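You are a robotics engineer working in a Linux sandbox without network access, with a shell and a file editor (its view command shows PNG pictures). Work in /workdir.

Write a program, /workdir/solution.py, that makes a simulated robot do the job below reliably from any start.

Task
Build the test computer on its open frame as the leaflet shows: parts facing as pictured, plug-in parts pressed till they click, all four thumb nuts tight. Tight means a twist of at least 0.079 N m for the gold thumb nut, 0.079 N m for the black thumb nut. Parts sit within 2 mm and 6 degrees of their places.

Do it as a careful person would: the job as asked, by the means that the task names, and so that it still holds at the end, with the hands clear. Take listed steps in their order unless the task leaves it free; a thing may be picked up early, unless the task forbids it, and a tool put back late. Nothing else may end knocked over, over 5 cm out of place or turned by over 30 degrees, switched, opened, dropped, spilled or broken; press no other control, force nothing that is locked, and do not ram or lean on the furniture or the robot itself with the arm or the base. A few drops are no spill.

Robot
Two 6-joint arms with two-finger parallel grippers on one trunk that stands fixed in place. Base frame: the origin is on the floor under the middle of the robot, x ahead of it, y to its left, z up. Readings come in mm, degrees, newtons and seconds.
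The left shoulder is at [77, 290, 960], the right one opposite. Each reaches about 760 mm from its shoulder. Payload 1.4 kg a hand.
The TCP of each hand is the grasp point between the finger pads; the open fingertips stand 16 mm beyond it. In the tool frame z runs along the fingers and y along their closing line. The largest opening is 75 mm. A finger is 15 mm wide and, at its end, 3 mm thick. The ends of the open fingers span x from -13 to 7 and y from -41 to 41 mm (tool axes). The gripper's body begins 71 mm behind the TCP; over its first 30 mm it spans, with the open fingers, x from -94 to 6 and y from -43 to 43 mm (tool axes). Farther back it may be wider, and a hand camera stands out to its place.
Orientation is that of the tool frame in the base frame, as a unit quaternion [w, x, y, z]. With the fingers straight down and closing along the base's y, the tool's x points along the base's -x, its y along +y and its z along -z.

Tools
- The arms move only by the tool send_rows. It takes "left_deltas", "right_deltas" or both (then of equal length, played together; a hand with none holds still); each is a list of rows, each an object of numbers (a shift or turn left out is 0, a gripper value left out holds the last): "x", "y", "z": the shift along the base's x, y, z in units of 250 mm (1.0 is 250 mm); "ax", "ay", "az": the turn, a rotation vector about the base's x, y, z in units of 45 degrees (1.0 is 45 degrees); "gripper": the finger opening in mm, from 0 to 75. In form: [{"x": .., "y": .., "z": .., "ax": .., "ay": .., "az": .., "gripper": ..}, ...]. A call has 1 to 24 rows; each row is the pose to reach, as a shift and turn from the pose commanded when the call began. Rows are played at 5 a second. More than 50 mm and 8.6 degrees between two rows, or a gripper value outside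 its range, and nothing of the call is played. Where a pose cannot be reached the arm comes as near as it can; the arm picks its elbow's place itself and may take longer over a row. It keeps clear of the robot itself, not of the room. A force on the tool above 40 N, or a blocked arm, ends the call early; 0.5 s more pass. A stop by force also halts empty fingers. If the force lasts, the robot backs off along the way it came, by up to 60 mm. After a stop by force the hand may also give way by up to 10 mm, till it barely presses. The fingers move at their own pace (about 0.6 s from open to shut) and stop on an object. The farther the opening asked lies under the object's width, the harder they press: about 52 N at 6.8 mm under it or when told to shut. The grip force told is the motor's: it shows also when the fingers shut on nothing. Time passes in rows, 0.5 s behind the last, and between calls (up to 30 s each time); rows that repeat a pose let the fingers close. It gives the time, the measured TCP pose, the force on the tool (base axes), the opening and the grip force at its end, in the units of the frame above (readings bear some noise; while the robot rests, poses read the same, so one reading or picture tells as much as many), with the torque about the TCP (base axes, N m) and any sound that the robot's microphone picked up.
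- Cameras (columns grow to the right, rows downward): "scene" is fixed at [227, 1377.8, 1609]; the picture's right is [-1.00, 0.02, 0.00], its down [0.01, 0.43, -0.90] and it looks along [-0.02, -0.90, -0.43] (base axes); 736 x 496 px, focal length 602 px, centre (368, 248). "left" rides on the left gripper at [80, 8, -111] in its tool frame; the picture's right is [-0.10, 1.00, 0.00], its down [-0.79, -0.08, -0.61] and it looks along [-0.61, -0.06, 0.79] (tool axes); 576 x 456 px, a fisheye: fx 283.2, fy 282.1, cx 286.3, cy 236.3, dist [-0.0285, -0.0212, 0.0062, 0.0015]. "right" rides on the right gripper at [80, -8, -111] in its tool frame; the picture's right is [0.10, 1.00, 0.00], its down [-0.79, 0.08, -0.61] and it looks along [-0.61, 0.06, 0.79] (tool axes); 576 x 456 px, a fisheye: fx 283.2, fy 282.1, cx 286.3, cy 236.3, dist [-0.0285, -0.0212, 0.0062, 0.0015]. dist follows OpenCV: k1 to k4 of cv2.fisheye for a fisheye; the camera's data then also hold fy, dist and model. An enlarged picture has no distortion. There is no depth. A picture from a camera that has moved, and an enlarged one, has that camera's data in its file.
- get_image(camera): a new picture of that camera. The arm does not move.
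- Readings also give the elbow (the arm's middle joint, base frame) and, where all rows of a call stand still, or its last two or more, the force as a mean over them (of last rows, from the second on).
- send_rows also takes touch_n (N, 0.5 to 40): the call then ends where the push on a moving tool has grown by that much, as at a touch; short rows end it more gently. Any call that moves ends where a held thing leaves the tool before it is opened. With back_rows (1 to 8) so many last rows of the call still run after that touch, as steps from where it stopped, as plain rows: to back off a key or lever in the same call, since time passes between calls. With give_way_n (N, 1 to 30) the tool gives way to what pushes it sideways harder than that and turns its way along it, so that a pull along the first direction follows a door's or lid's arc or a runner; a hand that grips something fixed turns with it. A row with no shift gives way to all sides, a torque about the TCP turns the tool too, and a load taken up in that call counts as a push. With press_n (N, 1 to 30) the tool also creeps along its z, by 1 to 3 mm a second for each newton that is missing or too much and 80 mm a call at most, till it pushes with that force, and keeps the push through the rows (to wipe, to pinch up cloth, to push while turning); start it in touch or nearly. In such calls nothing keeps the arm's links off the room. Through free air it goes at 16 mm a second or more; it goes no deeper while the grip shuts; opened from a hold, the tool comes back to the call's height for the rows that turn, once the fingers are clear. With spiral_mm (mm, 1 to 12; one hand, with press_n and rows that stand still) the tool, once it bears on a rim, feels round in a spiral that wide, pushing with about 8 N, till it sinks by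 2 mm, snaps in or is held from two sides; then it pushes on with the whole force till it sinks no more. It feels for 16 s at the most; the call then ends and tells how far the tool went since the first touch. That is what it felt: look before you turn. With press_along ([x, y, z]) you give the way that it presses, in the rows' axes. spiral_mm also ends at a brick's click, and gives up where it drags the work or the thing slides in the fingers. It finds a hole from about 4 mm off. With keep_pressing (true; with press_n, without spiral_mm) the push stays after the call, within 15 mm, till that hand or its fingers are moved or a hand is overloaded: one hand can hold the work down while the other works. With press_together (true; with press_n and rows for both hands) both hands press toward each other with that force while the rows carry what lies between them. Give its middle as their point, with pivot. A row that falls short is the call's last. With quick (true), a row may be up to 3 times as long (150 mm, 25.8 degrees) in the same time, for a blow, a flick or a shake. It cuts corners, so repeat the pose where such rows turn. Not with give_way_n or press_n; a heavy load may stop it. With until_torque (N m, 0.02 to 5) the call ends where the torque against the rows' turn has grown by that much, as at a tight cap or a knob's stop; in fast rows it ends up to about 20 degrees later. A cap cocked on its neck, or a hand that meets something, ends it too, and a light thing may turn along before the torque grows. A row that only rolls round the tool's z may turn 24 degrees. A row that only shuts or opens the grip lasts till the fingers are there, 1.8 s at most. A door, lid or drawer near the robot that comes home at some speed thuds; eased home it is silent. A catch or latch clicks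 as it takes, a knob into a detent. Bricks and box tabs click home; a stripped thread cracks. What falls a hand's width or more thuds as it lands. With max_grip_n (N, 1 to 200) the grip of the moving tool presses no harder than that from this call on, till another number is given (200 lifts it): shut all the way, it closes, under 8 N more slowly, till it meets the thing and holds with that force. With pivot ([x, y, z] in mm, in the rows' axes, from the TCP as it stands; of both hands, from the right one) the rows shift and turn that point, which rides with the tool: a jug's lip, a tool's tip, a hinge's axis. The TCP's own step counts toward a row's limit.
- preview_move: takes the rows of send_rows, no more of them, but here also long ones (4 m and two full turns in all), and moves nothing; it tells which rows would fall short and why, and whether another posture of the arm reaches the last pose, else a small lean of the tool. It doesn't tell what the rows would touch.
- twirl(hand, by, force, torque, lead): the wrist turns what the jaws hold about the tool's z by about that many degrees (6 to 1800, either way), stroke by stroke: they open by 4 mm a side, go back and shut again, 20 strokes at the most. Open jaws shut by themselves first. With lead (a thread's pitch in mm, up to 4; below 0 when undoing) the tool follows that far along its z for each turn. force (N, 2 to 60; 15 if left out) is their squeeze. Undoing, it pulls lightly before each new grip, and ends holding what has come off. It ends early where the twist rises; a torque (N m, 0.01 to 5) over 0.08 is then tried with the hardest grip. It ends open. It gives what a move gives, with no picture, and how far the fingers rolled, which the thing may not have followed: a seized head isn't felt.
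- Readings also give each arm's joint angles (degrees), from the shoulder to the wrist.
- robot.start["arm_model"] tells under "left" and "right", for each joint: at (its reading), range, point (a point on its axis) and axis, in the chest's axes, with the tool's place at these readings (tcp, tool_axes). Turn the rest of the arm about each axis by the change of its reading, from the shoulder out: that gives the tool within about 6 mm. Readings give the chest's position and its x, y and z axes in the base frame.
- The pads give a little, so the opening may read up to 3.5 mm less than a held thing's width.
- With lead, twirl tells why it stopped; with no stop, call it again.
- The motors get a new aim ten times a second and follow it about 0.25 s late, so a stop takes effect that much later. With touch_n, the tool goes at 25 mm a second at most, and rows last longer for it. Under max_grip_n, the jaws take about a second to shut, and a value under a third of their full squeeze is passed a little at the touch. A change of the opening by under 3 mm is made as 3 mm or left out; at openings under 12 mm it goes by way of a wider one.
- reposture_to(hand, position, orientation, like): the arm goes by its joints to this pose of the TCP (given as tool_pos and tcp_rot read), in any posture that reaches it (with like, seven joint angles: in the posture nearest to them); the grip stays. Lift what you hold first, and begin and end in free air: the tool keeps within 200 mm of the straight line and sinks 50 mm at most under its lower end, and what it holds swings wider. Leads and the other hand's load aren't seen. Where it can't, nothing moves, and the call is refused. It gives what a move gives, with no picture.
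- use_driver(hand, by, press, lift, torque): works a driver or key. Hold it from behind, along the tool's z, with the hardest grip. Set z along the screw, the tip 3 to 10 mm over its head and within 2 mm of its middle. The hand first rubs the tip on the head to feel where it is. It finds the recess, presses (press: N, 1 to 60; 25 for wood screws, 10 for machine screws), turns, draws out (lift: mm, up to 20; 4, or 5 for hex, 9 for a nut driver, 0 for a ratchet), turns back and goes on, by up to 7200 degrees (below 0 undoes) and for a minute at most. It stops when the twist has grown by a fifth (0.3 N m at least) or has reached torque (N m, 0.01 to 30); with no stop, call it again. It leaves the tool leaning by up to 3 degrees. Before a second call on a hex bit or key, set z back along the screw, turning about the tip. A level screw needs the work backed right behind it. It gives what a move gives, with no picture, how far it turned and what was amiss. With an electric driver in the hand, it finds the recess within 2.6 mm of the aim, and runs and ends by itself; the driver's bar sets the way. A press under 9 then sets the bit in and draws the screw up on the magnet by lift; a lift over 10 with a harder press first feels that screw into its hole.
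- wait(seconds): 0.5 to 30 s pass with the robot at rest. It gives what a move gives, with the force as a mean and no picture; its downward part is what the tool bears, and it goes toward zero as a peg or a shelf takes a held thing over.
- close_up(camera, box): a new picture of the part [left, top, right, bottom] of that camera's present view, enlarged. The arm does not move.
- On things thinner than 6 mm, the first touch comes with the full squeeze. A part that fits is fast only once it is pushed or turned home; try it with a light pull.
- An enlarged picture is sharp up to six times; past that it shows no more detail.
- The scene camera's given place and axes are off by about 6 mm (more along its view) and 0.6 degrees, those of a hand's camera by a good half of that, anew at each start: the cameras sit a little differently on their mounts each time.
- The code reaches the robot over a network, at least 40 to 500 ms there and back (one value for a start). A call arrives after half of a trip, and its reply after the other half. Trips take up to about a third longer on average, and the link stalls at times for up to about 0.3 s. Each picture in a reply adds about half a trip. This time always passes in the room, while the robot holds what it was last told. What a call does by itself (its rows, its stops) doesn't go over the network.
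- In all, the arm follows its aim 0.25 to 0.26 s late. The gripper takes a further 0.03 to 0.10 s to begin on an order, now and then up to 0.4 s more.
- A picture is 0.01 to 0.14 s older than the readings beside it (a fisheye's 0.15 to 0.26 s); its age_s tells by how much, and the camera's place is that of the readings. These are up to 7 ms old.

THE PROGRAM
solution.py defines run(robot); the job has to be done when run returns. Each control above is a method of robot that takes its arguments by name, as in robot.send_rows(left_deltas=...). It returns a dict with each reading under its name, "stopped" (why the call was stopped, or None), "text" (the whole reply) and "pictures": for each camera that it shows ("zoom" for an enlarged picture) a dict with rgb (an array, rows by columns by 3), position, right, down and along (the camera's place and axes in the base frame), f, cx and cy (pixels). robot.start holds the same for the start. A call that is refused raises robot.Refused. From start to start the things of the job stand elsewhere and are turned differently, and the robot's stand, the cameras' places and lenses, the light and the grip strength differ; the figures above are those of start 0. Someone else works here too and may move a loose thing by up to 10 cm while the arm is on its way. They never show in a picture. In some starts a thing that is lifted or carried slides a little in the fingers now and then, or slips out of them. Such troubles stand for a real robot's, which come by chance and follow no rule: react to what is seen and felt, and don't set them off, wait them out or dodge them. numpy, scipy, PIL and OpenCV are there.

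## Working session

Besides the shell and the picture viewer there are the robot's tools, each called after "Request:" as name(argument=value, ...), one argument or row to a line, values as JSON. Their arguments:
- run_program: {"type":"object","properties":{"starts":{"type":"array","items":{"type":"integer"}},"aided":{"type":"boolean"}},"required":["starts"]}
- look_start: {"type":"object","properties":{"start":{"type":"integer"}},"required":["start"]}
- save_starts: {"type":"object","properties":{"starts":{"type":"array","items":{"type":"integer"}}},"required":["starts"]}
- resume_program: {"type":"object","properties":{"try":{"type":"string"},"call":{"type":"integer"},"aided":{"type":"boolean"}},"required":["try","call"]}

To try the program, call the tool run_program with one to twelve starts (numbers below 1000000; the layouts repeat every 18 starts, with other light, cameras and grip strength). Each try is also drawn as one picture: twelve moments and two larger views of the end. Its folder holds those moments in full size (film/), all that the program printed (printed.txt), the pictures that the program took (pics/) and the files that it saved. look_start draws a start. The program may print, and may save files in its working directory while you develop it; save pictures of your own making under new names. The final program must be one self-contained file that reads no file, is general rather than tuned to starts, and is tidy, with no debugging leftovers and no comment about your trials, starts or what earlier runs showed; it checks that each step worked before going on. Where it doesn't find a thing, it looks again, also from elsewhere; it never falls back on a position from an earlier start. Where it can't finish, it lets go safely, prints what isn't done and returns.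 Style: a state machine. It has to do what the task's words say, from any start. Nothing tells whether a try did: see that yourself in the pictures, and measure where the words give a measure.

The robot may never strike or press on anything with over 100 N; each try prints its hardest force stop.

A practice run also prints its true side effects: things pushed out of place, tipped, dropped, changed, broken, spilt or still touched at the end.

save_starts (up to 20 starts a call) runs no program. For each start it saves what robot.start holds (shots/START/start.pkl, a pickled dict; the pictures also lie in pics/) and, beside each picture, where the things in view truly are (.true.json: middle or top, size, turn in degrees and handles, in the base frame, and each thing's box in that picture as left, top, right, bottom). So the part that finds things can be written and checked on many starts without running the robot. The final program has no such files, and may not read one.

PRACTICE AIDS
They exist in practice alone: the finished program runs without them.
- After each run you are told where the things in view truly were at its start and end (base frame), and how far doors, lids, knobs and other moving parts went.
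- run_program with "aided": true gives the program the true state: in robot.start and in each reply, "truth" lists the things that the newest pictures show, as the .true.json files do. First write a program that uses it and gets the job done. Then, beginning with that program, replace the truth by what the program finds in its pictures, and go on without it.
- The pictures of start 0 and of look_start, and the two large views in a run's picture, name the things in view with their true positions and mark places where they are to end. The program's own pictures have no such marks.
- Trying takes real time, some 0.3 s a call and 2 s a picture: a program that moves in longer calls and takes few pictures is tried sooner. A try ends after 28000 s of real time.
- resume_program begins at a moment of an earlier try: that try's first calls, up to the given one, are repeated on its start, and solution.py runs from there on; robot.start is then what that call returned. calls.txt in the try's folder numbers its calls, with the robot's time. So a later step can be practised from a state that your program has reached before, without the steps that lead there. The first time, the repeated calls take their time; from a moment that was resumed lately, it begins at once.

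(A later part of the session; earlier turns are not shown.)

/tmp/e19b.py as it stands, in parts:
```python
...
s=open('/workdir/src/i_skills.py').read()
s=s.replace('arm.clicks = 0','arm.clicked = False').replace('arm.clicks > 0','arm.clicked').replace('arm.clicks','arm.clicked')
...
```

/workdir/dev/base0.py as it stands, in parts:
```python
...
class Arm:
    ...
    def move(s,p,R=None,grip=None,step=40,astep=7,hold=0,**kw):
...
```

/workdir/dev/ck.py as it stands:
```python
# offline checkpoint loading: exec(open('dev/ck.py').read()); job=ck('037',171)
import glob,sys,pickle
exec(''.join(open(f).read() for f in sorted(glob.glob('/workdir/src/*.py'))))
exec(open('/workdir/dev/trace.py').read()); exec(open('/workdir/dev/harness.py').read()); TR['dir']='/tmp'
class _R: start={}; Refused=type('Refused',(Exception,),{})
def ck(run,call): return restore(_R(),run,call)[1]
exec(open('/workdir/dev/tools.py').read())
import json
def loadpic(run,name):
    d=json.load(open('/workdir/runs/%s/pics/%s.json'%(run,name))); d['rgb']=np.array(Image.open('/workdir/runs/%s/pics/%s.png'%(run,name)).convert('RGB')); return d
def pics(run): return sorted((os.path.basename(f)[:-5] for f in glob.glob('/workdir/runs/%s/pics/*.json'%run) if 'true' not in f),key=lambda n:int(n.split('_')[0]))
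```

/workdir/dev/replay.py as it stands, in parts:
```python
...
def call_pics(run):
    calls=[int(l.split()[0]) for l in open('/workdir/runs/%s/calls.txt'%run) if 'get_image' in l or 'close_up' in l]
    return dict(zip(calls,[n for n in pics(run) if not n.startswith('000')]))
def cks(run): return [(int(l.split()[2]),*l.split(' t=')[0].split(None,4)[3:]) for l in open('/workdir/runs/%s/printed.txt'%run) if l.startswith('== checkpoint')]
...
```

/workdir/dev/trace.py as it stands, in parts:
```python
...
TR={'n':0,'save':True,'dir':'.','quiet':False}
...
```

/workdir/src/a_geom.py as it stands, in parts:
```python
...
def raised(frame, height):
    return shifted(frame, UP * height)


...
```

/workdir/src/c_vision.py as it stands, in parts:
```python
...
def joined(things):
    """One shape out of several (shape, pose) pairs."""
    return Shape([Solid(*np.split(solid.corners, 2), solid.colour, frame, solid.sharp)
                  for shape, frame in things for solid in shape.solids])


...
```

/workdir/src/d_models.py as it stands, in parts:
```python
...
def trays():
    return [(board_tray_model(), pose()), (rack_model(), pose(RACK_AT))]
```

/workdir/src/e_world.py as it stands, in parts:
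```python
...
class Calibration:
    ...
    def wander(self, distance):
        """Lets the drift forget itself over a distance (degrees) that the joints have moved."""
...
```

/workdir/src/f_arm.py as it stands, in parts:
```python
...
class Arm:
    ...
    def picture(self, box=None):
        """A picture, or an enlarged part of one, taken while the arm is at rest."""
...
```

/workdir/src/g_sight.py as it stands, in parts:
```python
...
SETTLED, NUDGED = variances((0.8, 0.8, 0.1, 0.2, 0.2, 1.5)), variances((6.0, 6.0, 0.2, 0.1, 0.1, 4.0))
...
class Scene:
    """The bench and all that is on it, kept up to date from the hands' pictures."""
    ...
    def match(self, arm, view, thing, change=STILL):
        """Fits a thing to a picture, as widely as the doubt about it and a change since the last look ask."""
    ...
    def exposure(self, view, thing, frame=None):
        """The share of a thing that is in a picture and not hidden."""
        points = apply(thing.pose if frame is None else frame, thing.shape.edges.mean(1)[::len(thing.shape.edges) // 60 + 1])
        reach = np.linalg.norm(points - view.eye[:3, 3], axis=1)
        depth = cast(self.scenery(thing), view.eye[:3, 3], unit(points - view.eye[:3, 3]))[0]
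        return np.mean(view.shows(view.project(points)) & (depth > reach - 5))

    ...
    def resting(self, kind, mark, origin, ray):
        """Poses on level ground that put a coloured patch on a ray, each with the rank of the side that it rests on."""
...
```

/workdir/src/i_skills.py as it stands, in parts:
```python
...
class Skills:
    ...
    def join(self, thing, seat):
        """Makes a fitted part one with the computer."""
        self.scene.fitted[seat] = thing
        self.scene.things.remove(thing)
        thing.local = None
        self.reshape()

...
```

```bash
cd /workdir && sed -n 330,553p src/h_plan.py
```

```text
            back = tools[where] @ backed(STAND_OFF)
            costs[where[0], k, where[1]] = np.where((arm.calibration.leeway(back) > 3) & off_trunk(back),
                                                    self.reach_costs(arm, tools[where], relief) + 1.0 + back[:, 2, 2], np.inf)
        return costs

    def jostling(self, side, own, others):
        """For all pairs of poses of one hand and of the other, a cost for the closeness of their cameras and wrist motors."""
        bulges = [np.concatenate([placed(tools, arm.calibration.mount[None, :3, 3]),
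                                  arm.chain.motors(tools, arm.calibration.roughly(tools))[:, :2]], axis=1).reshape(-1, 3)
                  for arm, tools in ((self.arms[side], own), (self.arms[1 - side], others))]
        apart = cdist(*bulges).reshape(len(own), 3, len(others), 3).min((1, 3))
        return np.where(apart > 60.0, np.maximum(80.0 - apart, 0.0) / 5, np.inf)

    def plan(self, thing, goal, shunned=()):
        """The next move for a thing on the bench or in a hand, or None."""
        grasps = grasps_of(thing.kind)
        if thing.hand is None:
            thing.square_up()
            start, rooms = self.taking_costs(grasps, self.scene.grounded(thing)[None], self.scene.relief(thing), self.scene.relief())
            start = start[0] + grasps.costs + self.penalties(grasps, shunned)
        else:
            held = [one_grasp(thing.kind, inverse(thing.local) @ backed(back), thing.width) for back in SHALLOWER]
            grasps = Grasps(*(np.concatenate([getattr(each, field) for each in (*held, grasps)]) for field in vars(grasps)))
            grasps.costs[:len(held)] = np.inf
            start = np.full((2, len(grasps.frames)), np.inf)
            start[self.arms.index(thing.hand), :len(held)] = SHALLOWER ** 2
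        if not np.isfinite(start).any():
            return None
        stations = [("deliver", *goal.options(self, thing, grasps))]
        ahead = {"deliver": stations[0][2]}
        if (start + ahead["deliver"].min(0, initial=np.inf)).min() > start.min() + goal.good_enough:
            stations += self.detours(thing, grasps, start, ahead, shunned)
        totals = [ahead[action] + start for action, *_ in stations]
        choice = int(np.argmin([total.min(initial=np.inf) for total in totals]))
        if not np.isfinite(totals[choice]).any():
            return None
        action, places, _, leaving = stations[choice]
        place, side, index = np.unravel_index(totals[choice].argmin(), totals[choice].shape)
        cost, width = totals[choice].min(), grasps.widths[index]
        if thing.hand is None:
            return Move("pick", self.arms[side], grasps.frames[index], width, thing.pose, width + 2 * Relief.GAPS[rooms[0, index]], cost)
        if action == "hand_over":
            index = leaving[place, side, index]
            width = grasps.widths[index]
            return Move(action, self.arms[1 - side], grasps.frames[index], width, places[place], width + 16, cost)
        return Move(action, self.arms[side], grasps.frames[index], width, places[place], width + 2 * Relief.GAPS[leaving[place, index]], cost)

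    def penalties(self, grasps, shunned):
        """Makes grasps dearer that are like ones that have failed."""
        result = np.zeros((2, len(grasps.frames)))
        for arm, frame in shunned:
            near = np.linalg.norm(grasps.frames[:, :3, 3] - frame[:3, 3], axis=1) < 12
            result[self.arms.index(arm)] += 3.0 * (near & (np.einsum("kij,ij->k", grasps.frames[:, :3, :3], frame[:3, :3]) > 2.9))
        return result

    def detours(self, thing, grasps, start, ahead, shunned):
        """Adds the costs to the goal by way of the bench and of the other hand."""
        kind, relief = thing.kind, self.scene.relief(thing)
        taking = grasps.costs + self.penalties(grasps, shunned)
        firm, leaning = kind.stands
        spots = self.bench_places(kind, relief, firm + leaning)
        standing, rooms = self.taking_costs(grasps, spots, relief, relief)
        after = np.arange(len(spots)).reshape(-1, len(firm + leaning), 8)
        after[:, len(firm):] = after[:, :1]
        meetings = self.air_places(kind)
        holding = self.air_costs(grasps, meetings, relief) if kind.shape.radius > 25 else np.zeros((0, 2, len(grasps.frames)))
        partners = np.zeros(holding.shape, int)
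        crowded = crowding(grasps) if len(holding) else None
        value = ahead["deliver"].min(0, initial=np.inf)
        for _ in range(4):
            ahead["put_down"] = standing + (standing + taking + value).min((1, 2), keepdims=True)[after.ravel()] + self.REGRASP
            ahead["hand_over"] = np.full(holding.shape, np.inf)
            for place, side in itertools.product(range(len(holding)), (0, 1)):
                onward = holding[place, 1 - side] + taking[1 - side] + value[1 - side]
                givers, takers = np.flatnonzero(np.isfinite(holding[place, side])), np.flatnonzero(np.isfinite(onward))
                if len(givers) and len(takers):
                    pairs = crowded[np.ix_(givers, takers)] + onward[takers]
                    pairs += self.jostling(side, meetings[place] @ grasps.frames[givers], meetings[place] @ grasps.frames[takers])
                    ahead["hand_over"][place, side, givers] = holding[place, side, givers] + pairs.min(1) + self.HANDOVER
                    partners[place, side, givers] = takers[pairs.argmin(1)]
            value = np.min([costs.min(0, initial=np.inf) for costs in ahead.values()], axis=0)
            if np.isfinite(start + value).any():
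                break
        return [("put_down", spots, standing, rooms), ("hand_over", meetings, holding, partners)]

    def prod(self, thing, place, attempt):
        """For pressing on top of a part that stands in a place: the arm, its pose on the part, the opening and the point of touch."""
        size, crown = np.ptp(thing.shape.corners, axis=0)[:2], thing.kind.crown
        along, across = np.eye(3)[np.argsort(-size)]
        touches, points = [], []
        tilts = [np.eye(3), *(turn(axis * angle) for axis in (along, across) for angle in range(-40, 41, 5) if angle)]
        for tilt, closing in itertools.product(tilts, (along, -along, across, -across)):
            axes = tilt @ np.c_[np.cross(closing, -UP), closing, -UP]
            touching = SHUT_TIPS[SHUT_TIPS @ axes[2] < (SHUT_TIPS @ axes[2]).min() + 0.1]
            spread = size.max() > 40 and abs(axes[:, 1] @ along) > 0.999
            narrowing = (size.min() < 20 < size.max() / 2) * (12.5 - np.ptp(touching @ axes.T @ across))
            points.append(crown - 0.45 * narrowing * np.sign(crown @ across) * across)
            touches.append((pose(points[-1] - axes @ touching.mean(0), axes), 0.35 * size.max() * spread,
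                            narrowing * (0.2 + 0.1 * norm(crown[:2]))))
        touches, met = Grasps(*zip(*touches)), shifted(place, apply(thing.pose - place, crown))
        costs = self.standing_costs(touches, raised(met, 5.0)[None], self.scene.relief(), 3.0)[0][0] + touches.costs
        if not np.isfinite(costs).any():
            raise Trouble(f"the top of the {thing.name} is out of reach")
        for side, index in np.argwhere(np.isfinite(costs)):
            arm, frame = self.arms[side], touches.frames[index]
            strength = arm.strength(arm.calibration.exact(place @ frame), apply(inverse(frame), points[index]))
            costs[side, index] += max((36.0 + 4 * attempt) / strength - 1.0, 0.0) * 9.0 * (1 + attempt)
        side, index = np.unravel_index(costs.argmin(), costs.shape)
        return self.arms[side], touches.frames[index], touches.widths[index], points[index]

    def vantage(self, arm, thing, point, axis):
        """The way to a pose from which an idle hand's camera sees a point of a thing about along an axis, or None."""
        holder, mount, lens, relief = self.arms[arm is self.arms[0]], arm.calibration.mount, arm.lens, self.scene.relief()
        hands = [hand_axes(yaw, pitch) for yaw in range(-150, 151, 15) for pitch in (-5, 10, 25)]
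        tools = np.array([pose(point - axes @ apply(mount, (0, 0, far)), axes) for axes in hands for far in (240, 290, 340)])
        eyes, points = tools @ mount, GLOVE.at(tools, np.full(len(tools), 75.0))
        costs = self.reach_costs(arm, tools, relief) + np.linalg.norm(eyes[:, :3, 3] - point, axis=1) / 100
        costs -= 8 * np.abs(eyes[:, :3, 2] @ axis)
        apart = (placed(tools, -WRIST_TO_TCP[None])[:, 0, 1] - apply(holder.tool, -WRIST_TO_TCP)[1]) * arm.chain.mirror
        costs[(apart < 115) | (eyes[:, 0, 3] < 230) | ~relief.clear(points, np.full(points.shape[1], 5))] = np.inf
        postures = (holder.goal + holder.yielding(holder.goal, -25.0 * UP, np.zeros(3)), holder.goal,
                    within_range(holder.calibration.exact(raised(holder.tool, 80.0))))
        busy = np.vstack([holder.chain.bones(q) for q in postures])
        for k in np.flatnonzero(np.isfinite(costs)):
            costs[k] += np.inf if cdist(busy, arm.chain.bones(arm.calibration.roughly(tools[k]))).min() < 122.0 else 0.0
        rated = []
        for k in np.argsort(costs)[:min(np.isfinite(costs).sum(), 30)]:
            if min(hand_shape(75.0).distance(apply(inverse(raised(holder.tool, up)), points[k, ::2])).min() for up in (-25, 25, 75)) > 20:
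                lens.eye = eyes[k]
                rated.append((costs[k] - 8 * self.scene.exposure(lens, thing), k))
        for _, k in sorted(rated)[:3]:
            with contextlib.suppress(Trouble):
                return self.way(arm, arm.calibration.exact(tools[k]))

    # ---- drawing the frame nearer

    def berth(self):
        """Where the frame is handiest: between the trays, near the bench's edge, toward the left arm."""
        bench, frame = self.scene.bench.pose, self.scene.computer.pose
        square = rz(wrap(heading(bench) - heading(frame), 90)) @ frame[:3, :3]
        reach = np.abs(self.scene.computer.kind.shape.corners @ (bench[:3, :3].T @ square).T).max(0)
        x = max(BENCH_X[0] + reach[0] + 6.0, apply(inverse(bench), (430, 0, 0))[0])
        right, left = RACK_AT[1] + 120 + reach[1], -104 - reach[1]
        return pose(apply(bench, (x, max(left - 18.0, (left + right) / 2), 0)), square)

    @staticmethod
    def remoteness(frame, berth):
        away = (frame - berth)[:2, 3]
        return math.hypot(away[0], 0.6 * away[1]) + 1.2 * max(gap(frame, berth)[1] - 3.0, 0.0)

    def lane(self, berth, margin):
        """A block over the ground that the frame covers on its way."""
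        corners = np.vstack([apply(frame, self.scene.computer.kind.shape.corners) for frame in (self.scene.computer.pose, berth)])
        corners = np.vstack([corners[:, :2] + margin * rz(angle)[:2, 0] for angle in range(0, 360, 45)])
        return Shape([prism(corners[ConvexHull(corners).vertices], (BENCH_TOP - 10, BENCH_TOP + 200), None, sharp=False)])

    def reserved(self):
        """The strip beside the rack, if a flat fan is yet to be tipped up there."""
        strip = Shape([box((-130, 130), (-250, -100), (0, 100), None, pose(RACK_AT), sharp=False)])
        return [(strip, self.scene.bench.pose) for fan in self.scene.named("fan") if fan.local is not None and lies_flat(fan)]

    def pull(self, berth):
        """The pull at a stud that brings the frame nearest to its berth, or None."""
        computer, relief = self.scene.computer, self.scene.relief(self.scene.computer)
        rim = sheet([(-103, -123, 0), (103, -123, 0), (103, 123, 0), (-103, 123, 0)], 4.0)
        feet = oblong((-94, 94), (-112, 112), 0)
        grasps = grasps_of(computer.kind)
        standing, _ = self.standing_costs(grasps, computer.pose[None], self.scene.relief())

        def distance(frame):
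            return self.remoteness(frame, berth)

        pulls = []
        for stud, length, angle in itertools.product(STUDS, (15, 25, 35, 50, 65), range(0, 360, 15)):
            shift = length * rz(angle)[:, 0]
            frames = towed(computer, apply(computer.pose, (*stud, 0)), shift)
            if (distance(frames[-1]) < distance(computer.pose) - 6 and relief.heights(placed(frames[1:], rim)).max() < BENCH_TOP + 1
                    and relief.heights(placed(frames, feet)).min() > BENCH_TOP - 1):
                own = np.linalg.norm(grasps.frames[:, :2, 3] - stud, axis=1) < 40
                ends = np.array([shifted(tool, shift) for tool in computer.pose @ grasps.frames])
                costs = standing[0] + grasps.costs + [np.where(own, self.reach_costs(arm, ends, relief), np.inf) for arm in self.arms]
                side, k = np.unravel_index(costs.argmin(), costs.shape)
                cost = distance(frames[-1]) + costs.min()
                pulls.append(Move("draw", self.arms[side], grasps.frames[k], grasps.widths[k], frames[-1], 22.0, cost, shift))
        return min((move for move in pulls if np.isfinite(move.cost)), key=lambda move: move.cost, default=None)

    # ---- ways through the air

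    def lifted(self, arm, q, height, aside):
        """Joint positions on the way up to a height, as far as the joints allow, and out from beside the other hand."""
        tool = arm.calibration.tool(Posture(q, np.zeros(6)))
        near = gap(tool, self.arms[arm is self.arms[0]].tool)[0] < 220
        shift = np.array([0.0, near * aside * arm.chain.mirror, max(height - tool[2, 3], 0.0)])
        return [q] if norm(shift) < 2 else [q, *arm.line(tool, shifted(tool, shift))]

    def passes(self, arm, first, last, relief):
        """Whether the hand and its load get from one posture to another with room to spare."""
        count = math.ceil(np.abs(last - first).max() / 1.5) + 1
        path = np.linspace(first, last, count + 1)
        tools = np.array([arm.calibration.tool(Posture(q, np.zeros(6))) for q in path])
        points = GLOVE.at(tools, np.full(len(tools), arm.opening))
        if arm.load is not None:
            points = np.concatenate([points, placed(tools @ arm.load.local, arm.load.kind.skin)], axis=1)
        if not (relief.clear(points, np.full(points.shape[1], 5)) & relief.under(arm.chain.motors(tools, path))).all():
            return False
        other = self.arms[arm is self.arms[0]]
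        obstacles = [(hand_shape(75.0), other.tool)] + ([(other.load.shape, other.load.pose)] if other.load else [])
        for shape, frame in obstacles:
            local = apply(inverse(frame), points[:, ::2].reshape(-1, 3))
            local = local[np.linalg.norm(local - shape.middle, axis=1) < shape.radius + 12]
            if len(local) and shape.distance(local).min() < 6.0:
                return False
        return True

    def way(self, arm, q):
        """Joint positions that lead to q: up, across and down."""
        relief = self.scene.relief()
        for aside, height in itertools.product((0, 60, 130), BENCH_TOP + np.r_[40:160:20, 160:330:35]):
            rise, fall = self.lifted(arm, arm.goal, height, aside), self.lifted(arm, q, height, aside)
            for between in ([], [arm.resting]):
                stops = [rise[-1], *between, fall[-1]]
                if (not between or height > BENCH_TOP + 220) and all(self.passes(arm, a, b, relief) for a, b in zip(stops, stops[1:])):
                    return rise[1:] + between + fall[::-1]
        raise Trouble(f"no free way for the {arm.side} arm")
```

```bash
cd /workdir && sed -n 1,115p src/d_parts.py | cut -c1-200; sed -n '/^class Outline/,/^class Match/p' src/c_vision.py | head -150
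```

```text
# --------------------------------------------------------------------- kinds

class Pinch:
    """Two opposite faces for the fingers: their middle, the direction across them, their measures and a cost."""

    def __init__(self, middle, across, width, length, height, bites=(7.0, 13.0, 22.0), up=UP, cost=0.0):
        self.middle, self.across, self.width, self.cost = np.array(middle, float), np.array(across, float), width, cost
        self.face = np.array([np.cross(up, across), up], float)
        self.size, self.bites = np.array([length, height], float), bites


class Mark:
    """A telling colour of a shape, where it is and about how much of it shows."""

    def __init__(self, shape, colour):
        marked = [solid for solid in shape.solids if np.abs(solid.colour - colour).max() < 25]
        areas = np.array([ConvexHull(solid.corners).area for solid in marked])
        self.colour, self.patch = colour, min(areas.sum() / 4, 1.5 * shape.radius ** 2)
        self.at = marked[areas.argmax()].corners.mean(0) if areas.max() > 0.4 * areas.sum() else shape.middle


class Kind:
    """A sort of thing: its shape, telling colours, weight in newtons, how often it repeats round z and where to press it."""

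    def __init__(self, shape, colours, weight, pinches=(), repeats=1, centre=None, rests=None, crown=(0, 0), bored=False):
        self.shape, self.weight, self.pinches, self.repeats, self.bored = shape, weight, pinches, repeats, bored
        self.marks = [Mark(shape, colour) for colour in np.reshape(colours, (-1, 3)).astype(float)]
        self.centre = shape.middle if centre is None else np.array(centre, float)
        self.rests = rests or self.find_rests()
        above = np.array([(*crown, 150.0)]) + [(x, y, 0) for x in (-3, 0, 3) for y in (-3, 0, 3)]
        self.crown = np.array([*crown, 150 - min(150, *(shape.cast(point, -UP[None])[0][0] for point in above))])

    def skin(self):
        """Points on its outside, for checking that it is carried clear."""
        hull = ConvexHull(self.shape.corners)
        sides = self.shape.corners[np.vstack([hull.simplices[:, :2], hull.simplices[:, 1:], hull.simplices[:, ::2]])]
        points = np.vstack([self.shape.corners[hull.vertices], points_along(sides, 6.0)[0]])
        return points[spaced(points, range(len(points)), 9.0, 400)]

    def stands(self):
        """The poses in which it may be left. A small thing may also be left leaning, to fall onto its foot."""
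        turns = [pose(axes=rz(angle)) for angle in range(0, 360, 360 // min(self.repeats, 4))]
        stands = [rest @ each for rest in self.rests for each in ([pose()] if rest[2, 2] > 0.99 else turns) if rest[2, 2] > -0.9]
        leaning = [pose(axes=turn(21.0 * rz(angle)[:, 0])) for angle in range(0, 360, 90) if self.shape.radius < 20]
        return stands, [raised(frame, -apply(frame, self.shape.corners)[:, 2].min()) for frame in leaning]

    def find_rests(self):
        """The poses in which it lies firmly on a level top, upright ones first."""
        hull = ConvexHull(self.shape.corners)
        rests, seen = [], []
        for plane in sorted(hull.equations, key=lambda plane: plane[2]):
            down = plane[:3]
            key = np.r_[down[2], math.hypot(*down[:2]) * np.exp(1j * self.repeats * math.atan2(down[1], down[0]))]
            if any(np.abs(key - other).max() < 0.1 for other in seen):
                continue
            hinge = np.cross(down, -UP) if abs(down[2]) < 0.9999 else np.array([1.0, 0.0, 0.0])
            rest = pose(axes=turn(unit(hinge) * math.degrees(math.acos(np.clip(-down[2], -1, 1)))))
            centre, corners = apply(rest, self.centre), apply(rest, self.shape.corners)
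            floor = corners[:, 2].min()
            foot = cv2.convexHull(corners[corners[:, 2] < floor + 0.1, :2].astype(np.float32))
            if cv2.pointPolygonTest(foot, tuple(centre[:2]), True) > 0.09 * (centre[2] - floor):
                seen.append(key)
                rests.append(shifted(rest, (-centre[0], -centre[1], -floor)))
        return rests


ALONG_X, ALONG_Y = (1, 0, 0), (0, 1, 0)


def square_pinches(width, zs):
    return [Pinch((0, 0, sum(zs) / 2), across, width, width, zs[1] - zs[0]) for across in (ALONG_X, ALONG_Y)]


def nut_kind(colour):
    pinches = [Pinch((0, 0, 6.8), rz(angle)[:, 0], 13.5, 13.5, 13.5, (7.0, 10.0)) for angle in range(0, 180, 15)]
    return Kind(nut_model(colour), colour, 0.1, pinches, 16, bored=True)


def catalogue():
    spacers = [Pinch((x, y, PLATE_TOP + 5), rz(angle)[:, 0], 8.5, 9, 10, (7.5,)) for x, y in STUDS for angle in (0, 60, 120)]
    board = [Pinch((-53.5, 0, 3.5), ry(-lean)[:, 0], 27.3, 50, 7, (6.0 - 0.15 * lean,), ry(-lean)[:, 2], 5.0 * lean) for lean in (0, 3)]
    cooler = [Pinch((0, 0, 70.6), ALONG_X, 35.8, 79.8, 70.3), *square_pinches(37, (0, 13)),
              *(Pinch((0, y, 70.6), UP, 70.3, 50, 35.8, (9.0, 13.0), ALONG_X) for y in (-6, 0, 6)),
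              *(Pinch((x, side * 41.8, 39), ALONG_Y, 3, 26, 14, (10.0, 12.0)) for x in (-28, -30, -32) for side in (1, -1))]
    card = [Pinch((-11, 7.5, 41), ALONG_Y, 16.7, 109, 50), Pinch((-11, 8.3, 41.1), UP, 49.8, 50, 15, (11.0,), ALONG_Y),
            Pinch((0, 0, 34), UP, 68, 50, 3.4, (6.2,), ALONG_Y)]
    processor = [*(Pinch((0, 0, 2.3), across, 40, 26, 4.7, (4.0,)) for across in (ALONG_X, ALONG_Y)),
                 Pinch((0, 0, 2.35), UP, 4.7, 37, 37, (11.0,), ALONG_X)]
    contact_frame = [Pinch((0, 0, 3.5), ALONG_X, 54, 50, 7, (6.0, 8.0)),
                     *(Pinch((0, side * 45, 3.5), ALONG_X, 18, 12, 7, (6.0, 8.0)) for side in (1, -1)),
                     *(Pinch((side * 23, 0, 3.5), UP, 7, 50, 8, (9.0,), ALONG_X) for side in (1, -1))]
    return {
        "frame": Kind(frame_model(), (60, 61, 61), 24.0, spacers),
        "mainboard": Kind(board_model(), GREEN, 3.4, board, centre=(15, 0, 5)),
        "gold nut": nut_kind(GOLD),
        "black nut": nut_kind(BLACK),
        "processor": Kind(processor_model(), (SILVER, GREEN, SCARLET), 0.3, processor),
        "contact frame": Kind(contact_frame_model(), RED, 0.3, contact_frame, 2),
        "heat sink": Kind(heat_sink_model(), (34, 57, 96), 0.1, square_pinches(20, (0, 17.9)), 4, (0, 0, 7)),
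        "power module": Kind(power_model(), ((175, 148, 50), GREY), 0.3, [Pinch((-8, 0.2, 24), ALONG_Y, 8.1, 30, 25),
                                                                          Pinch((0, 0, 5.5), ALONG_X, 50, 8, 11, (6.5,))]),
        "memory": Kind(memory_model(), (94, 72, 140), 0.3, [Pinch((0, 0, 20), ALONG_X, 7, 129, 24),
                                                            Pinch((0, 0, 16.4), UP, 32.8, 50, 6.8, (5.8,), ALONG_X)]),
        "cooler": Kind(cooler_model(), (COPPER, BLACK), 2.5, cooler, centre=(-3, 0, 52)),
        "fan": Kind(fan_model(), (46, 48, 48), 0.8, [Pinch((0, 0, 0), ALONG_X, 25, 80, 80)],
                    rests=[*(pose((0, 0, 40), rx(roll)) for roll in (0, 90, -90, 180)), *(pose((0, 0, 12.5), ry(tilt)) for tilt in (90, -90))]),
        "button": Kind(button_model(), BLACK, 0.1, square_pinches(16, (0.8, 17.1)), 4),
        "drive": Kind(drive_model(), (70, 126, 130), 0.6, [Pinch((0, 0, 50), ALONG_Y, 7, 70, 100),
                                                           Pinch((0, 0, 40), ALONG_X, 70, 7, 50, (6.0,))]),
        "card": Kind(card_model(), ((128, 60, 62), BLACK), 1.5, card, crown=(0, 9.5)),
    }
class Outline:
    """Points on those edges of a shape that a view should show, with the colours on either side."""

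    def __init__(self, view, shape, frame, others=(), most=500):
        origin = view.eye[:3, 3]
        facing = shape.normals @ apply(inverse(frame), origin) > shape.offsets
        front = facing[shape.faces]
        ends = shape.edges[np.where(shape.soft, front[:, 0] != front[:, 1], front.any(1))]
        step = np.linalg.norm(ends[:, 1] - ends[:, 0], axis=1).sum() / 1500 + 0.01
        points = apply(frame, points_along(ends, step)[0])
        points = points[view.shows(view.project(points))]
        self.grain = view.grain(np.median(points, axis=0)) if len(points) else 1e3
        local, edge = points_along(ends, max(3.0 * self.grain, step * len(points) / (3 * most)))
        keep = view.shows(view.project(apply(frame, local)))
        edge, local = edge[keep], local[keep]
        along = unit(ends[edge, 1] - ends[edge, 0])
        points = apply(frame, local)
        reach = np.linalg.norm(points - origin, axis=1)
        across = np.cross(unit(points - origin), along @ frame[:3, :3].T)
        usable = np.linalg.norm(across, axis=1) > 0.2
        across = unit(across)
        sides = np.vstack([points + across * k for k in (-0.03, 0.03, -1.5 * self.grain, 1.5 * self.grain)])
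        depth, colour, normal, which = (a.reshape(4, len(points), *a.shape[1:]) for a in
                                        cast([(shape, frame), *others], origin, unit(sides - origin), 3.0))
        usable &= (np.abs(depth[:2].min(0) - reach) < 0.6) & (which[:2] == 0).any(0)
        usable &= ~((which[2:] != 0) & (depth[2:] < reach - 3)).any(0)
        usable &= ~(np.isnan(colour[2:, :, 0]) & (which[2:] == 0)).any(0)
        same = (colour[2] == colour[3]).all(1)
        usable &= ~((colour[0] == colour[1]).all(1) & ((normal[0] * normal[1]).sum(1) > 0.85))
        usable &= ~(same & ((normal[2] * normal[3]).sum(1) > 0.85))
        self.points, self.along, self.across = local[usable], along[usable], across[usable] @ frame[:3, :3]
        self.before, self.after = shaded(colour[2], normal[2])[usable], shaded(colour[3], normal[3])[usable]
        change = np.nan_to_num(self.after - self.before)
        self.signed = (np.linalg.norm(change, axis=1) > 45) & ~same[usable]
        self.toward = unit(change)
        self.weight = np.where(self.signed, 1.0, np.where(same[usable], 0.35, 0.7))
        self.model_error = np.bincount(edge[usable])[edge[usable]] * (0.2 / self.grain) ** 2
        self.view, self.frame = view, frame

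    def in_picture(self):
        """Pixel, direction along the edge and direction across it for each point."""
        points, axes = apply(self.frame, self.points), self.frame[:3, :3]
        pixels = self.view.project(points)
        along = unit(self.view.project(points + 0.1 * self.along @ axes.T) - pixels)
        across = along[:, ::-1] * (1, -1)
        side = self.view.project(points + 0.1 * self.across @ axes.T) - pixels
        return pixels, along, across * np.sign((across * side).sum(1))[:, None]

    def slopes(self, middle):
        """Pixels that each point moves across its edge for a twist about a middle."""
        points = apply(self.frame, self.points)
        pixels, _, across = self.in_picture()
        slope = np.stack([((self.view.project(points + 0.1 * e) - pixels) * across).sum(1) * 10 for e in np.eye(3)], 1)
        return np.hstack([slope, np.radians(np.cross(points - middle, slope))])

    def strength(self, before, after):
        """How much colours on the two sides of each point look like its edge, from 0 to 1."""
        change = after - before
        size = np.linalg.norm(change, axis=-1)
        size = np.where(self.signed, np.maximum((change * self.toward).sum(-1), 0), size)
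        return size / (size + 8.0 + 0.1 * (before + after).mean(-1))

    def profiles(self, offsets, sigma):
        """Edge evidence at the given pixel offsets across each point's edge."""
        pixels, along, across = self.in_picture()
        image = self.view.blurred(sigma)
        pitch = offsets[1] - offsets[0]
        near, far = max(1, round(sigma / pitch)), max(2, round(2.2 * sigma / pitch))
        stretch = offsets[0] + pitch * np.arange(-far, len(offsets) + far)
        spots = pixels + stretch[:, None, None] * across
        line = sum(sample(image, spots + k * sigma * along) for k in (-1.5, 0, 1.5)) / 3
        count = len(offsets)
        score = self.strength(line[far - near:far - near + count], line[far + near:far + near + count])
        score = score ** 2 * (0.3 + 0.7 * np.sqrt(likeness(line[:count], self.before) *
                                                 likeness(line[2 * far:], self.after)))
        return (score * self.view.shows(spots[far:far + count])).T

    def rate(self, frames, blur):
        """Edge evidence for poses near the outline's own. blur: in millimetres."""
        if len(self.points) < 4:
            return np.zeros(len(frames))
        sigma = min(max(0.8, blur / self.grain), 10.0)
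        image = self.view.blurred(sigma)
        across = self.in_picture()[2] * 1.3 * sigma
        pixels = self.view.project(placed(frames, self.points))
        before, after = sample(image, pixels - across), sample(image, pixels + across)
        value = self.strength(before, after) * (0.15 + 0.85 * np.sqrt(
            likeness(before, self.before) * likeness(after, self.after)))
        return value * self.view.shows(pixels) @ self.weight / (self.weight.sum() + 3)


class Pattern:
    """Points on a shape and round it, with the colours that a view should show there."""

    def __init__(self, view, shape, frame, others=(), across=18):
        origin = view.eye[:3, 3]
        pixels = view.project(apply(frame, np.vstack([shape.corners, shape.edges.mean(1)])))
        margin = 0.1 * np.ptp(pixels, axis=0).max() + 1
        low, high = np.maximum(pixels.min(0) - margin, 0), np.minimum(pixels.max(0) + margin, view.size)
        step = math.sqrt(np.prod(np.maximum(high - low, 1))) / across
        grid = np.stack(np.meshgrid(*(np.arange(a, max(b, a + 1), step) for a, b in zip(low, high))), -1)
        rays = view.rays(grid.reshape(-1, 2))
        depth, colour, normal, which = cast([(shape, frame), *others], origin, rays, 3.0)
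        own = which == 0
        near = cv2.dilate(own.reshape(grid.shape[:2]).astype(np.uint8), np.ones((5, 5))).ravel() > 0
        distance = norm(apply(frame, shape.middle) - origin)
        keep = near & ~np.isnan(colour[:, 0]) & view.shows(grid.reshape(-1, 2))
        keep &= own | (depth > distance - shape.radius)
        depth = np.where(own, depth, np.minimum(depth, distance + shape.radius))
        self.points = apply(inverse(frame), origin + rays[keep] * depth[keep, None])
        self.colours, self.own = shaded(colour, normal)[keep], own[keep]
        _, kind, counts = np.unique(np.c_[colour, own][keep], axis=0, return_inverse=True, return_counts=True)
        self.weight = 1 / np.sqrt(counts[kind.ravel()] + 6.0)
        self.view = view

    def rate(self, frames):
        """Agreement of the colours for poses near the pattern's own, from 0 to 1."""
        if self.own.sum() < 4:
            return np.zeros(len(frames))
        pixels = self.view.project(placed(frames, self.points))
        value = likeness(sample(self.view.blurred(0.7), pixels), self.colours)
        value = np.where(self.view.shows(pixels), value, 0.3)
        inner, outer = self.weight * self.own, self.weight * ~self.own
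        return value @ inner / inner.sum() * np.sqrt((value @ outer + 0.3) / (outer.sum() + 0.4))


@functools.lru_cache(maxsize=None)
def aspects(shape):
    """How a shape looks from all round: the directions and, for each, points with their colours, normals and areas."""
    rises, swings = np.linspace(0.994, -0.994, 160), 2.39996 * np.arange(160)
    ways = np.c_[np.sqrt(1 - rises ** 2)[:, None] * np.c_[np.cos(swings), np.sin(swings)], rises]
    corners, grid, looks = shape.corners - shape.middle, (np.indices((20, 20)).reshape(2, -1).T + 0.5) / 20, []
    for way in ways:
        axes = np.linalg.svd(corners - np.outer(corners @ way, way), full_matrices=False)[2][:2]
        low, size, origin = (corners @ axes.T).min(0), np.ptp(corners @ axes.T, axis=0), shape.middle + 2000 * way
        rays = unit(shape.middle + (low + grid * size) @ axes - origin)
        depth, face = shape.cast(origin, rays)
        hits = np.flatnonzero(np.isfinite(depth))
        some = hits[np.linspace(0, len(hits) - 1, 73).astype(int)]
        areas = len(hits) / len(grid) * size.prod() / len(some) / np.maximum(shape.normals[face[some]] @ way, 0.25)
        looks.append((origin + rays[some] * depth[some, None], shape.colours[face[some]], shape.normals[face[some]], areas))
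    points, colours, normals, areas = map(np.array, zip(*looks))
    return ways, points, colours, normals, areas / (areas * np.einsum("kij,kj->ki", normals, ways)).sum(1).mean()


class Evidence:
    """Tells how much better the part of a picture round a point is explained with a shape in it than without."""

    def __init__(self, view, shape, others, point):
        self.view, self.shape, self.point = view, shape, point
```

```bash
cd /workdir && cat dev/replay.py; cat dev/trace.py | head -70; sed -n 709,722p runs/064_start38/calls.txt | cut -c1-150; ls runs/064_start38/pics | grep -v true | sort -n | sed -n 500,504p
```

```text
# offline pictures of a run: job,arm=at_pictures(run,ck_before,ck_after) ; arm.picture() gives recorded or resampled views
exec(open('/workdir/dev/ck.py').read())
def call_pics(run):
    calls=[int(l.split()[0]) for l in open('/workdir/runs/%s/calls.txt'%run) if 'get_image' in l or 'close_up' in l]
    return dict(zip(calls,[n for n in pics(run) if not n.startswith('000')]))
def cks(run): return [(int(l.split()[2]),*l.split(' t=')[0].split(None,4)[3:]) for l in open('/workdir/runs/%s/printed.txt'%run) if l.startswith('== checkpoint')]
class Fake:
    def __init__(s,side,P): s.side=side; s.P=P
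    def get_image(s,camera): return dict(pictures={camera:s.P[0]})
    def close_up(s,camera,box):
        w=View(s.P[0]); w.eye=pose(); l,t,r,b=box
        rays=w.rays(np.array([(l,t),(r,t),(l,b),(r,b),((l+r)/2,t),((l+r)/2,b),(l,(t+b)/2),(r,(t+b)/2)])); fl=rays[:,:2]/np.maximum(rays[:,2:],.2)
        lo,hi=fl.min(0),fl.max(0); f=576/(hi-lo).max(); c=288-f*(lo+hi)/2
        d={k:s.P[0][k] for k in('position','right','down','along')}; d.update(f=f,cx=c[0],cy=c[1],rgb=np.zeros((576,576,3),np.uint8))
        v=View(d); v.eye=pose(); R=v.rays(np.stack(np.meshgrid(np.arange(576),np.arange(576)),-1))
        for p in sorted(s.P,key=lambda p:p['f']):
            u=View(p); u.eye=pose(); px=u.project(R*500); ok=u.shows(px,0.)|(p is s.P[0]); d['rgb'][ok]=sample(p['rgb'],px)[ok]
        return dict(pictures=dict(zoom=d))
def at_pictures(run,a,b):
    names=[n for c,n in call_pics(run).items() if a<c<=b]; side=[n.split('_')[1] for n in names if 'zoom' not in n][0]
    names=names[[k for k,n in enumerate(names) if 'zoom' not in n][0]:]
    job,old=ck(run,b),ck(run,a); arm=job.arms[side=='right']
    for t,o in zip(job.scene.things,old.scene.things):
        if o.local is None: t.local,t.hand,t.last=None,None,o.last
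    arm.robot=Fake(side,[loadpic(run,n) for n in names]); return job,arm
import pickle, time, os
np.set_printoptions(linewidth=200,suppress=True,precision=2)
TR={'n':0,'save':True,'dir':'.','quiet':False}
def overlay(view,things,others=(),most=1500):
    im=np.ascontiguousarray(np.clip(view.rgb,0,255).astype(np.uint8))
    for k,(sh,T) in enumerate(things):
        o=Outline(view,sh,T,others,most)
        for p,w in zip(view.project(apply(T,o.points)),o.weight):
            cv2.circle(im,(int(round(p[0]*8)),int(round(p[1]*8))),6,(255,0,255) if w==1 else (255,255,0) if w>.5 else (0,255,255),-1,cv2.LINE_AA,3)
    return im
def trace(what,*a):
    if what=='why':
        import traceback
        if not isinstance(a[0],a[1]): print('Error:',''.join(traceback.format_exception(a[0]))[-900:])
    elif what in('measure','identify'):
        name,m,good,view,scene=a; TR['n']+=1
        if not TR['quiet']: print('%03d %s %-13s %s q%.2f s%.2f c%.2f n%d su%.1f tw%s @%s'%(TR['n'],what[:4],name,'ok ' if good else 'BAD',m.quality,m.support,m.colours,m.count,m.surprise,m.twist.round(1),m.frame[:3,3].round(1)))
        if TR['save']:
            im=overlay(view,[(m.shape,m.frame)],m.others)[::-1,::-1].copy()
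            cv2.putText(im,'%d %s %.2f'%(TR['n'],name,m.quality),(4,18),0,.6,(0,255,0) if good else (255,0,0),2)
            cv2.imwrite(os.path.join(TR['dir'],'m%03d.jpg'%TR['n']),im[...,::-1],[cv2.IMWRITE_JPEG_QUALITY,88])
    elif not TR['quiet']: print(what,*[np.round(x,2) if isinstance(x,(np.ndarray,float)) else x for x in a])
709 1471.6 s send_rows
710 1471.7 s get_image
711 1472.3 s close_up
712 1475.5 s send_rows
713 1478.9 s send_rows
714 1478.9 s get_image
715 1479.2 s close_up
716 1482.0 s send_rows
717 1486.8 s send_rows
718 1486.9 s close_up
719 1487.5 s close_up
720 1491.3 s send_rows
721 1494.1 s send_rows
722 1496.1 s send_rows
778_left.png
779_zoom.json
779_zoom.png
783_zoom.json
783_zoom.png
```

```bash
cd /workdir && cat > /tmp/e3.py <<'EOF'
exec(open('/workdir/dev/replay.py').read())
import sys
np.set_printoptions(precision=1,suppress=True,linewidth=200)
class One:
    def __init__(s,p): s.p=p
    def close_up(s,camera,box): return dict(pictures=dict(zoom=s.p))
TR['quiet']=True; TR['save']=False
TRAYS=joined(trays())
for run in sys.argv[1:]:
    cp=call_pics(run); C=cks(run)
    for k,(c,state,name) in enumerate(C[:-1]):
        if state not in('pick','drag') or C[k+1][0]==c or not any(n in name for n in('nut','button','heat','proc','contact')): continue
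        job=ck(run,c); S=job.scene; t=job.thing; arm=job.move.arm
        n=[n for cc,n in cp.items() if c<cc<=C[k+1][0]]
        if not n: continue
        p=loadpic(run,n[0]); arm.robot=One(p); arm.opening=job.move.opening; arm.calibration.wander(60.)
        o=S.arms[arm is S.arms[0]]; o.posture.q=o.resting.copy()
        v=arm.picture([0,0,1,1]); 
        if S.exposure(v,t)<.5: continue
        arm.picture=lambda box=None: v
        v=S.picture(arm); out=[]
        for low in (0,6):
            base=Scene.scenery
            S.scenery=lambda *w: base(S,*w) if not low else [(TRAYS,S.bench.pose),(S.mat,raised(S.bench.pose,-low))]+base(S,*w)[1:]
            m=S.match(arm,v,t,SETTLED); out.append('q%.2f s%.2f c%.2f n%d %s'%(m.quality,m.support,m.colours,m.count,m.twist[:3]))
        print(run,c,'%-14s'%name,' | '.join(out))
EOF
export OMP_NUM_THREADS=1; (python3 /tmp/e3.py 064_start38 > /tmp/o1 2>&1 &) ; (python3 /tmp/e3.py 064_start37 > /tmp/o2 2>&1 &) ; python3 /tmp/e3.py 060_start35 > /tmp/o3 2>&1; sleep 5; cat /tmp/o1 /tmp/o2 /tmp/o3 | cut -c1-170; nproc
```

```text
1
```

```bash
cd /workdir && sleep 10; cat /tmp/o1 /tmp/o2 /tmp/o3 | cut -c1-170; python3 - <<'EOF'
exec(open('/workdir/dev/replay.py').read())
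print(cks('064_start38')[20:26]); cp=call_pics('064_start38'); print(list(cp.items())[:3],list(cp.items())[-3:], len(pics('064_start38')))
EOF
nproc --all; unset OMP_NUM_THREADS; nproc
```

```text
064_start38 150 black nut      q0.59 s0.63 c0.55 n351 [ 2.  -4.1 -0.1] | q0.59 s0.63 c0.55 n351 [ 2.  -4.1 -0.1]
064_start38 168 heat sink      q0.66 s0.63 c0.68 n251 [ 0.7 -2.5 -1.1] | q0.64 s0.60 c0.68 n269 [ 0.7 -2.5 -1.1]
064_start38 185 gold nut       q0.70 s0.65 c0.75 n259 [-0.9  0.1 -2.1] | q0.69 s0.64 c0.75 n325 [-1.8  0.8 -1.4]
064_start38 203 button         q0.68 s0.76 c0.62 n477 [ 0.  -0.7 -1.1] | q0.68 s0.76 c0.62 n492 [ 0.  -0.8 -1.1]
064_start38 268 button         q0.68 s0.81 c0.57 n497 [-1.7  0.7 -1. ] | q0.68 s0.81 c0.57 n507 [-1.7  0.7 -1. ]
064_start38 284 heat sink      q0.73 s0.70 c0.76 n477 [-1.9  2.  -0.3] | q0.73 s0.70 c0.76 n477 [-1.9  2.  -0.4]
064_start38 303 contact frame  q0.73 s0.72 c0.75 n624 [-3.4 -3.1  0.8] | q0.73 s0.72 c0.75 n624 [-3.4 -3.1  0.8]
064_start38 367 gold nut       q0.67 s0.62 c0.73 n346 [0.7 0.5 0.8] | q0.67 s0.62 c0.73 n345 [0.7 0.5 0.8]
064_start38 421 gold nut       q0.66 s0.62 c0.71 n306 [-1.9  0.9  0.8] | q0.66 s0.62 c0.71 n306 [-1.9  0.9  0.8]
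064_start38 472 processor      q0.81 s0.79 c0.83 n878 [-3.8 -1.9  0.2] | q0.81 s0.79 c0.83 n878 [-3.8 -1.9  0.2]
064_start38 495 contact frame  q0.76 s0.82 c0.69 n223 [-0.3  3.2 -0.4] | q0.76 s0.82 c0.69 n223 [-0.3  3.2 -0.4]
064_start38 535 heat sink      q0.02 s0.00 c0.09 n524 [ 0.1 -0.   0. ] | q0.02 s0.01 c0.09 n523 [0.2 0.  0. ]
064_start38 538 heat sink      q0.71 s0.67 c0.76 n470 [ 5.9 -2.2 -1.1] | q0.71 s0.67 c0.76 n489 [ 5.9 -2.3 -1.2]
064_start38 567 black nut      q0.56 s0.70 c0.45 n306 [1.4 2.2 0.8] | q0.55 s0.69 c0.44 n298 [1.4 2.2 0.8]
064_start38 715 black nut      q0.51 s0.72 c0.36 n187 [ 5.7 -2.  -3.5] | q0.51 s0.70 c0.36 n223 [ 5.3 -1.3 -3.1]
064_start38 752 black nut      q0.53 s0.67 c0.42 n135 [ 5.9  0.6 -1.5] | q0.53 s0.68 c0.41 n179 [ 5.6  0.5 -1.4]
064_start38 771 black nut      q0.52 s0.69 c0.40 n152 [ 5.4 -1.7 -4.1] | q0.52 s0.66 c0.41 n207 [ 3.9 -2.4 -3.5]
064_start38 821 black nut      q0.53 s0.75 c0.37 n192 [ 4.7 -0.5 -1.5] | q0.52 s0.73 c0.37 n193 [ 4.8 -0.7 -1.6]
064_start38 1058 button         q0.81 s0.83 c0.80 n463 [ 5.7 -1.1 -0. ] | q0.81 s0.83 c0.80 n463 [ 5.7 -1.1 -0. ]
064_start38 1062 button         q0.82 s0.83 c0.80 n474 [-3.3 -0.8 -1.9] | q0.82 s0.83 c0.80 n474 [-3.3 -0.8 -1.9]
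064_start38 1079 button         q0.57 s0.63 c0.53 n303 [-2.4  0.9 -0.2] | q0.58 s0.63 c0.53 n305 [-2.4  0.9 -0.2]
064_start38 1098 button         q0.72 s0.80 c0.65 n488 [-1.1  0.   1.6] | q0.72 s0.80 c0.65 n488 [-1.1  0.   1.6]
064_start37 77 gold nut       q0.63 s0.55 c0.72 n348 [ 7.6 -0.5  0.8] | q0.63 s0.55 c0.72 n348 [ 7.6 -0.5  0.8]
064_start37 94 gold nut       q0.62 s0.58 c0.67 n309 [-1.1 -1.8  0.2] | q0.62 s0.58 c0.67 n309 [-1.1 -1.8  0.2]
064_start37 119 heat sink      q0.72 s0.70 c0.73 n463 [ 1.9  3.  -0. ] | q0.72 s0.70 c0.73 n463 [ 1.9  3.  -0. ]
064_start37 137 gold nut       q0.65 s0.60 c0.71 n346 [-0.4 -0.1 -0.3] | q0.65 s0.60 c0.71 n346 [-0.4 -0.1 -0.3]
064_start37 154 button         q0.72 s0.75 c0.68 n457 [-0.1 -0.8 -0. ] | q0.72 s0.75 c0.68 n457 [-0.1 -0.8 -0. ]
064_start37 224 gold nut       q0.61 s0.53 c0.70 n349 [-1.  -0.3  0.1] | q0.61 s0.53 c0.70 n349 [-1.  -0.3  0.1]
064_start37 273 gold nut       q0.69 s0.60 c0.79 n342 [-0.6  0.6 -0.2] | q0.69 s0.60 c0.79 n342 [-0.6  0.6 -0.2]
064_start37 324 processor      q0.77 s0.73 c0.81 n814 [ 0.4  1.3 -0.6] | q0.77 s0.73 c0.81 n814 [ 0.4  1.3 -0.6]
064_start37 344 contact frame  q0.75 s0.76 c0.75 n633 [ 0.4  1.3 -0. ] | q0.75 s0.76 c0.75 n633 [ 0.4  1.3 -0. ]
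064_start37 365 heat sink      q0.75 s0.70 c0.81 n539 [0.5 1.5 0.2] | q0.75 s0.70 c0.81 n539 [0.5 1.5 0.2]
064_start37 392 black nut      q0.55 s0.59 c0.51 n309 [-0.4  1.  -0.1] | q0.55 s0.59 c0.51 n310 [-0.4  1.  -0.1]
064_start37 442 black nut      q0.47 s0.64 c0.35 n133 [ 1.3  0.8 -3. ] | q0.52 s0.66 c0.40 n193 [-0.1  1.8 -2.4]
064_start37 733 button         q0.75 s0.82 c0.68 n264 [-0.7  1.  -1.8] | q0.75 s0.82 c0.68 n264 [-0.7  1.  -1.8]
064_start37 751 button         q0.73 s0.82 c0.64 n466 [ 0.1 -0.3  0.7] | q0.73 s0.82 c0.64 n466 [ 0.1 -0.3  0.8]
[(168, 'arrange', 'black nut'), (168, 'pick', 'heat sink'), (177, 'arrange', 'heat sink'), (177, 'deliver', 'heat sink'), (177, 'put_down', 'heat sink'), (185, 'arrange', 'heat sink')]
[(4, '005_left'), (5, '006_zoom'), (6, '007_left')] [(1216, '1291_zoom'), (1218, '1293_zoom'), (1234, '1309_zoom')] 388
2
2
```

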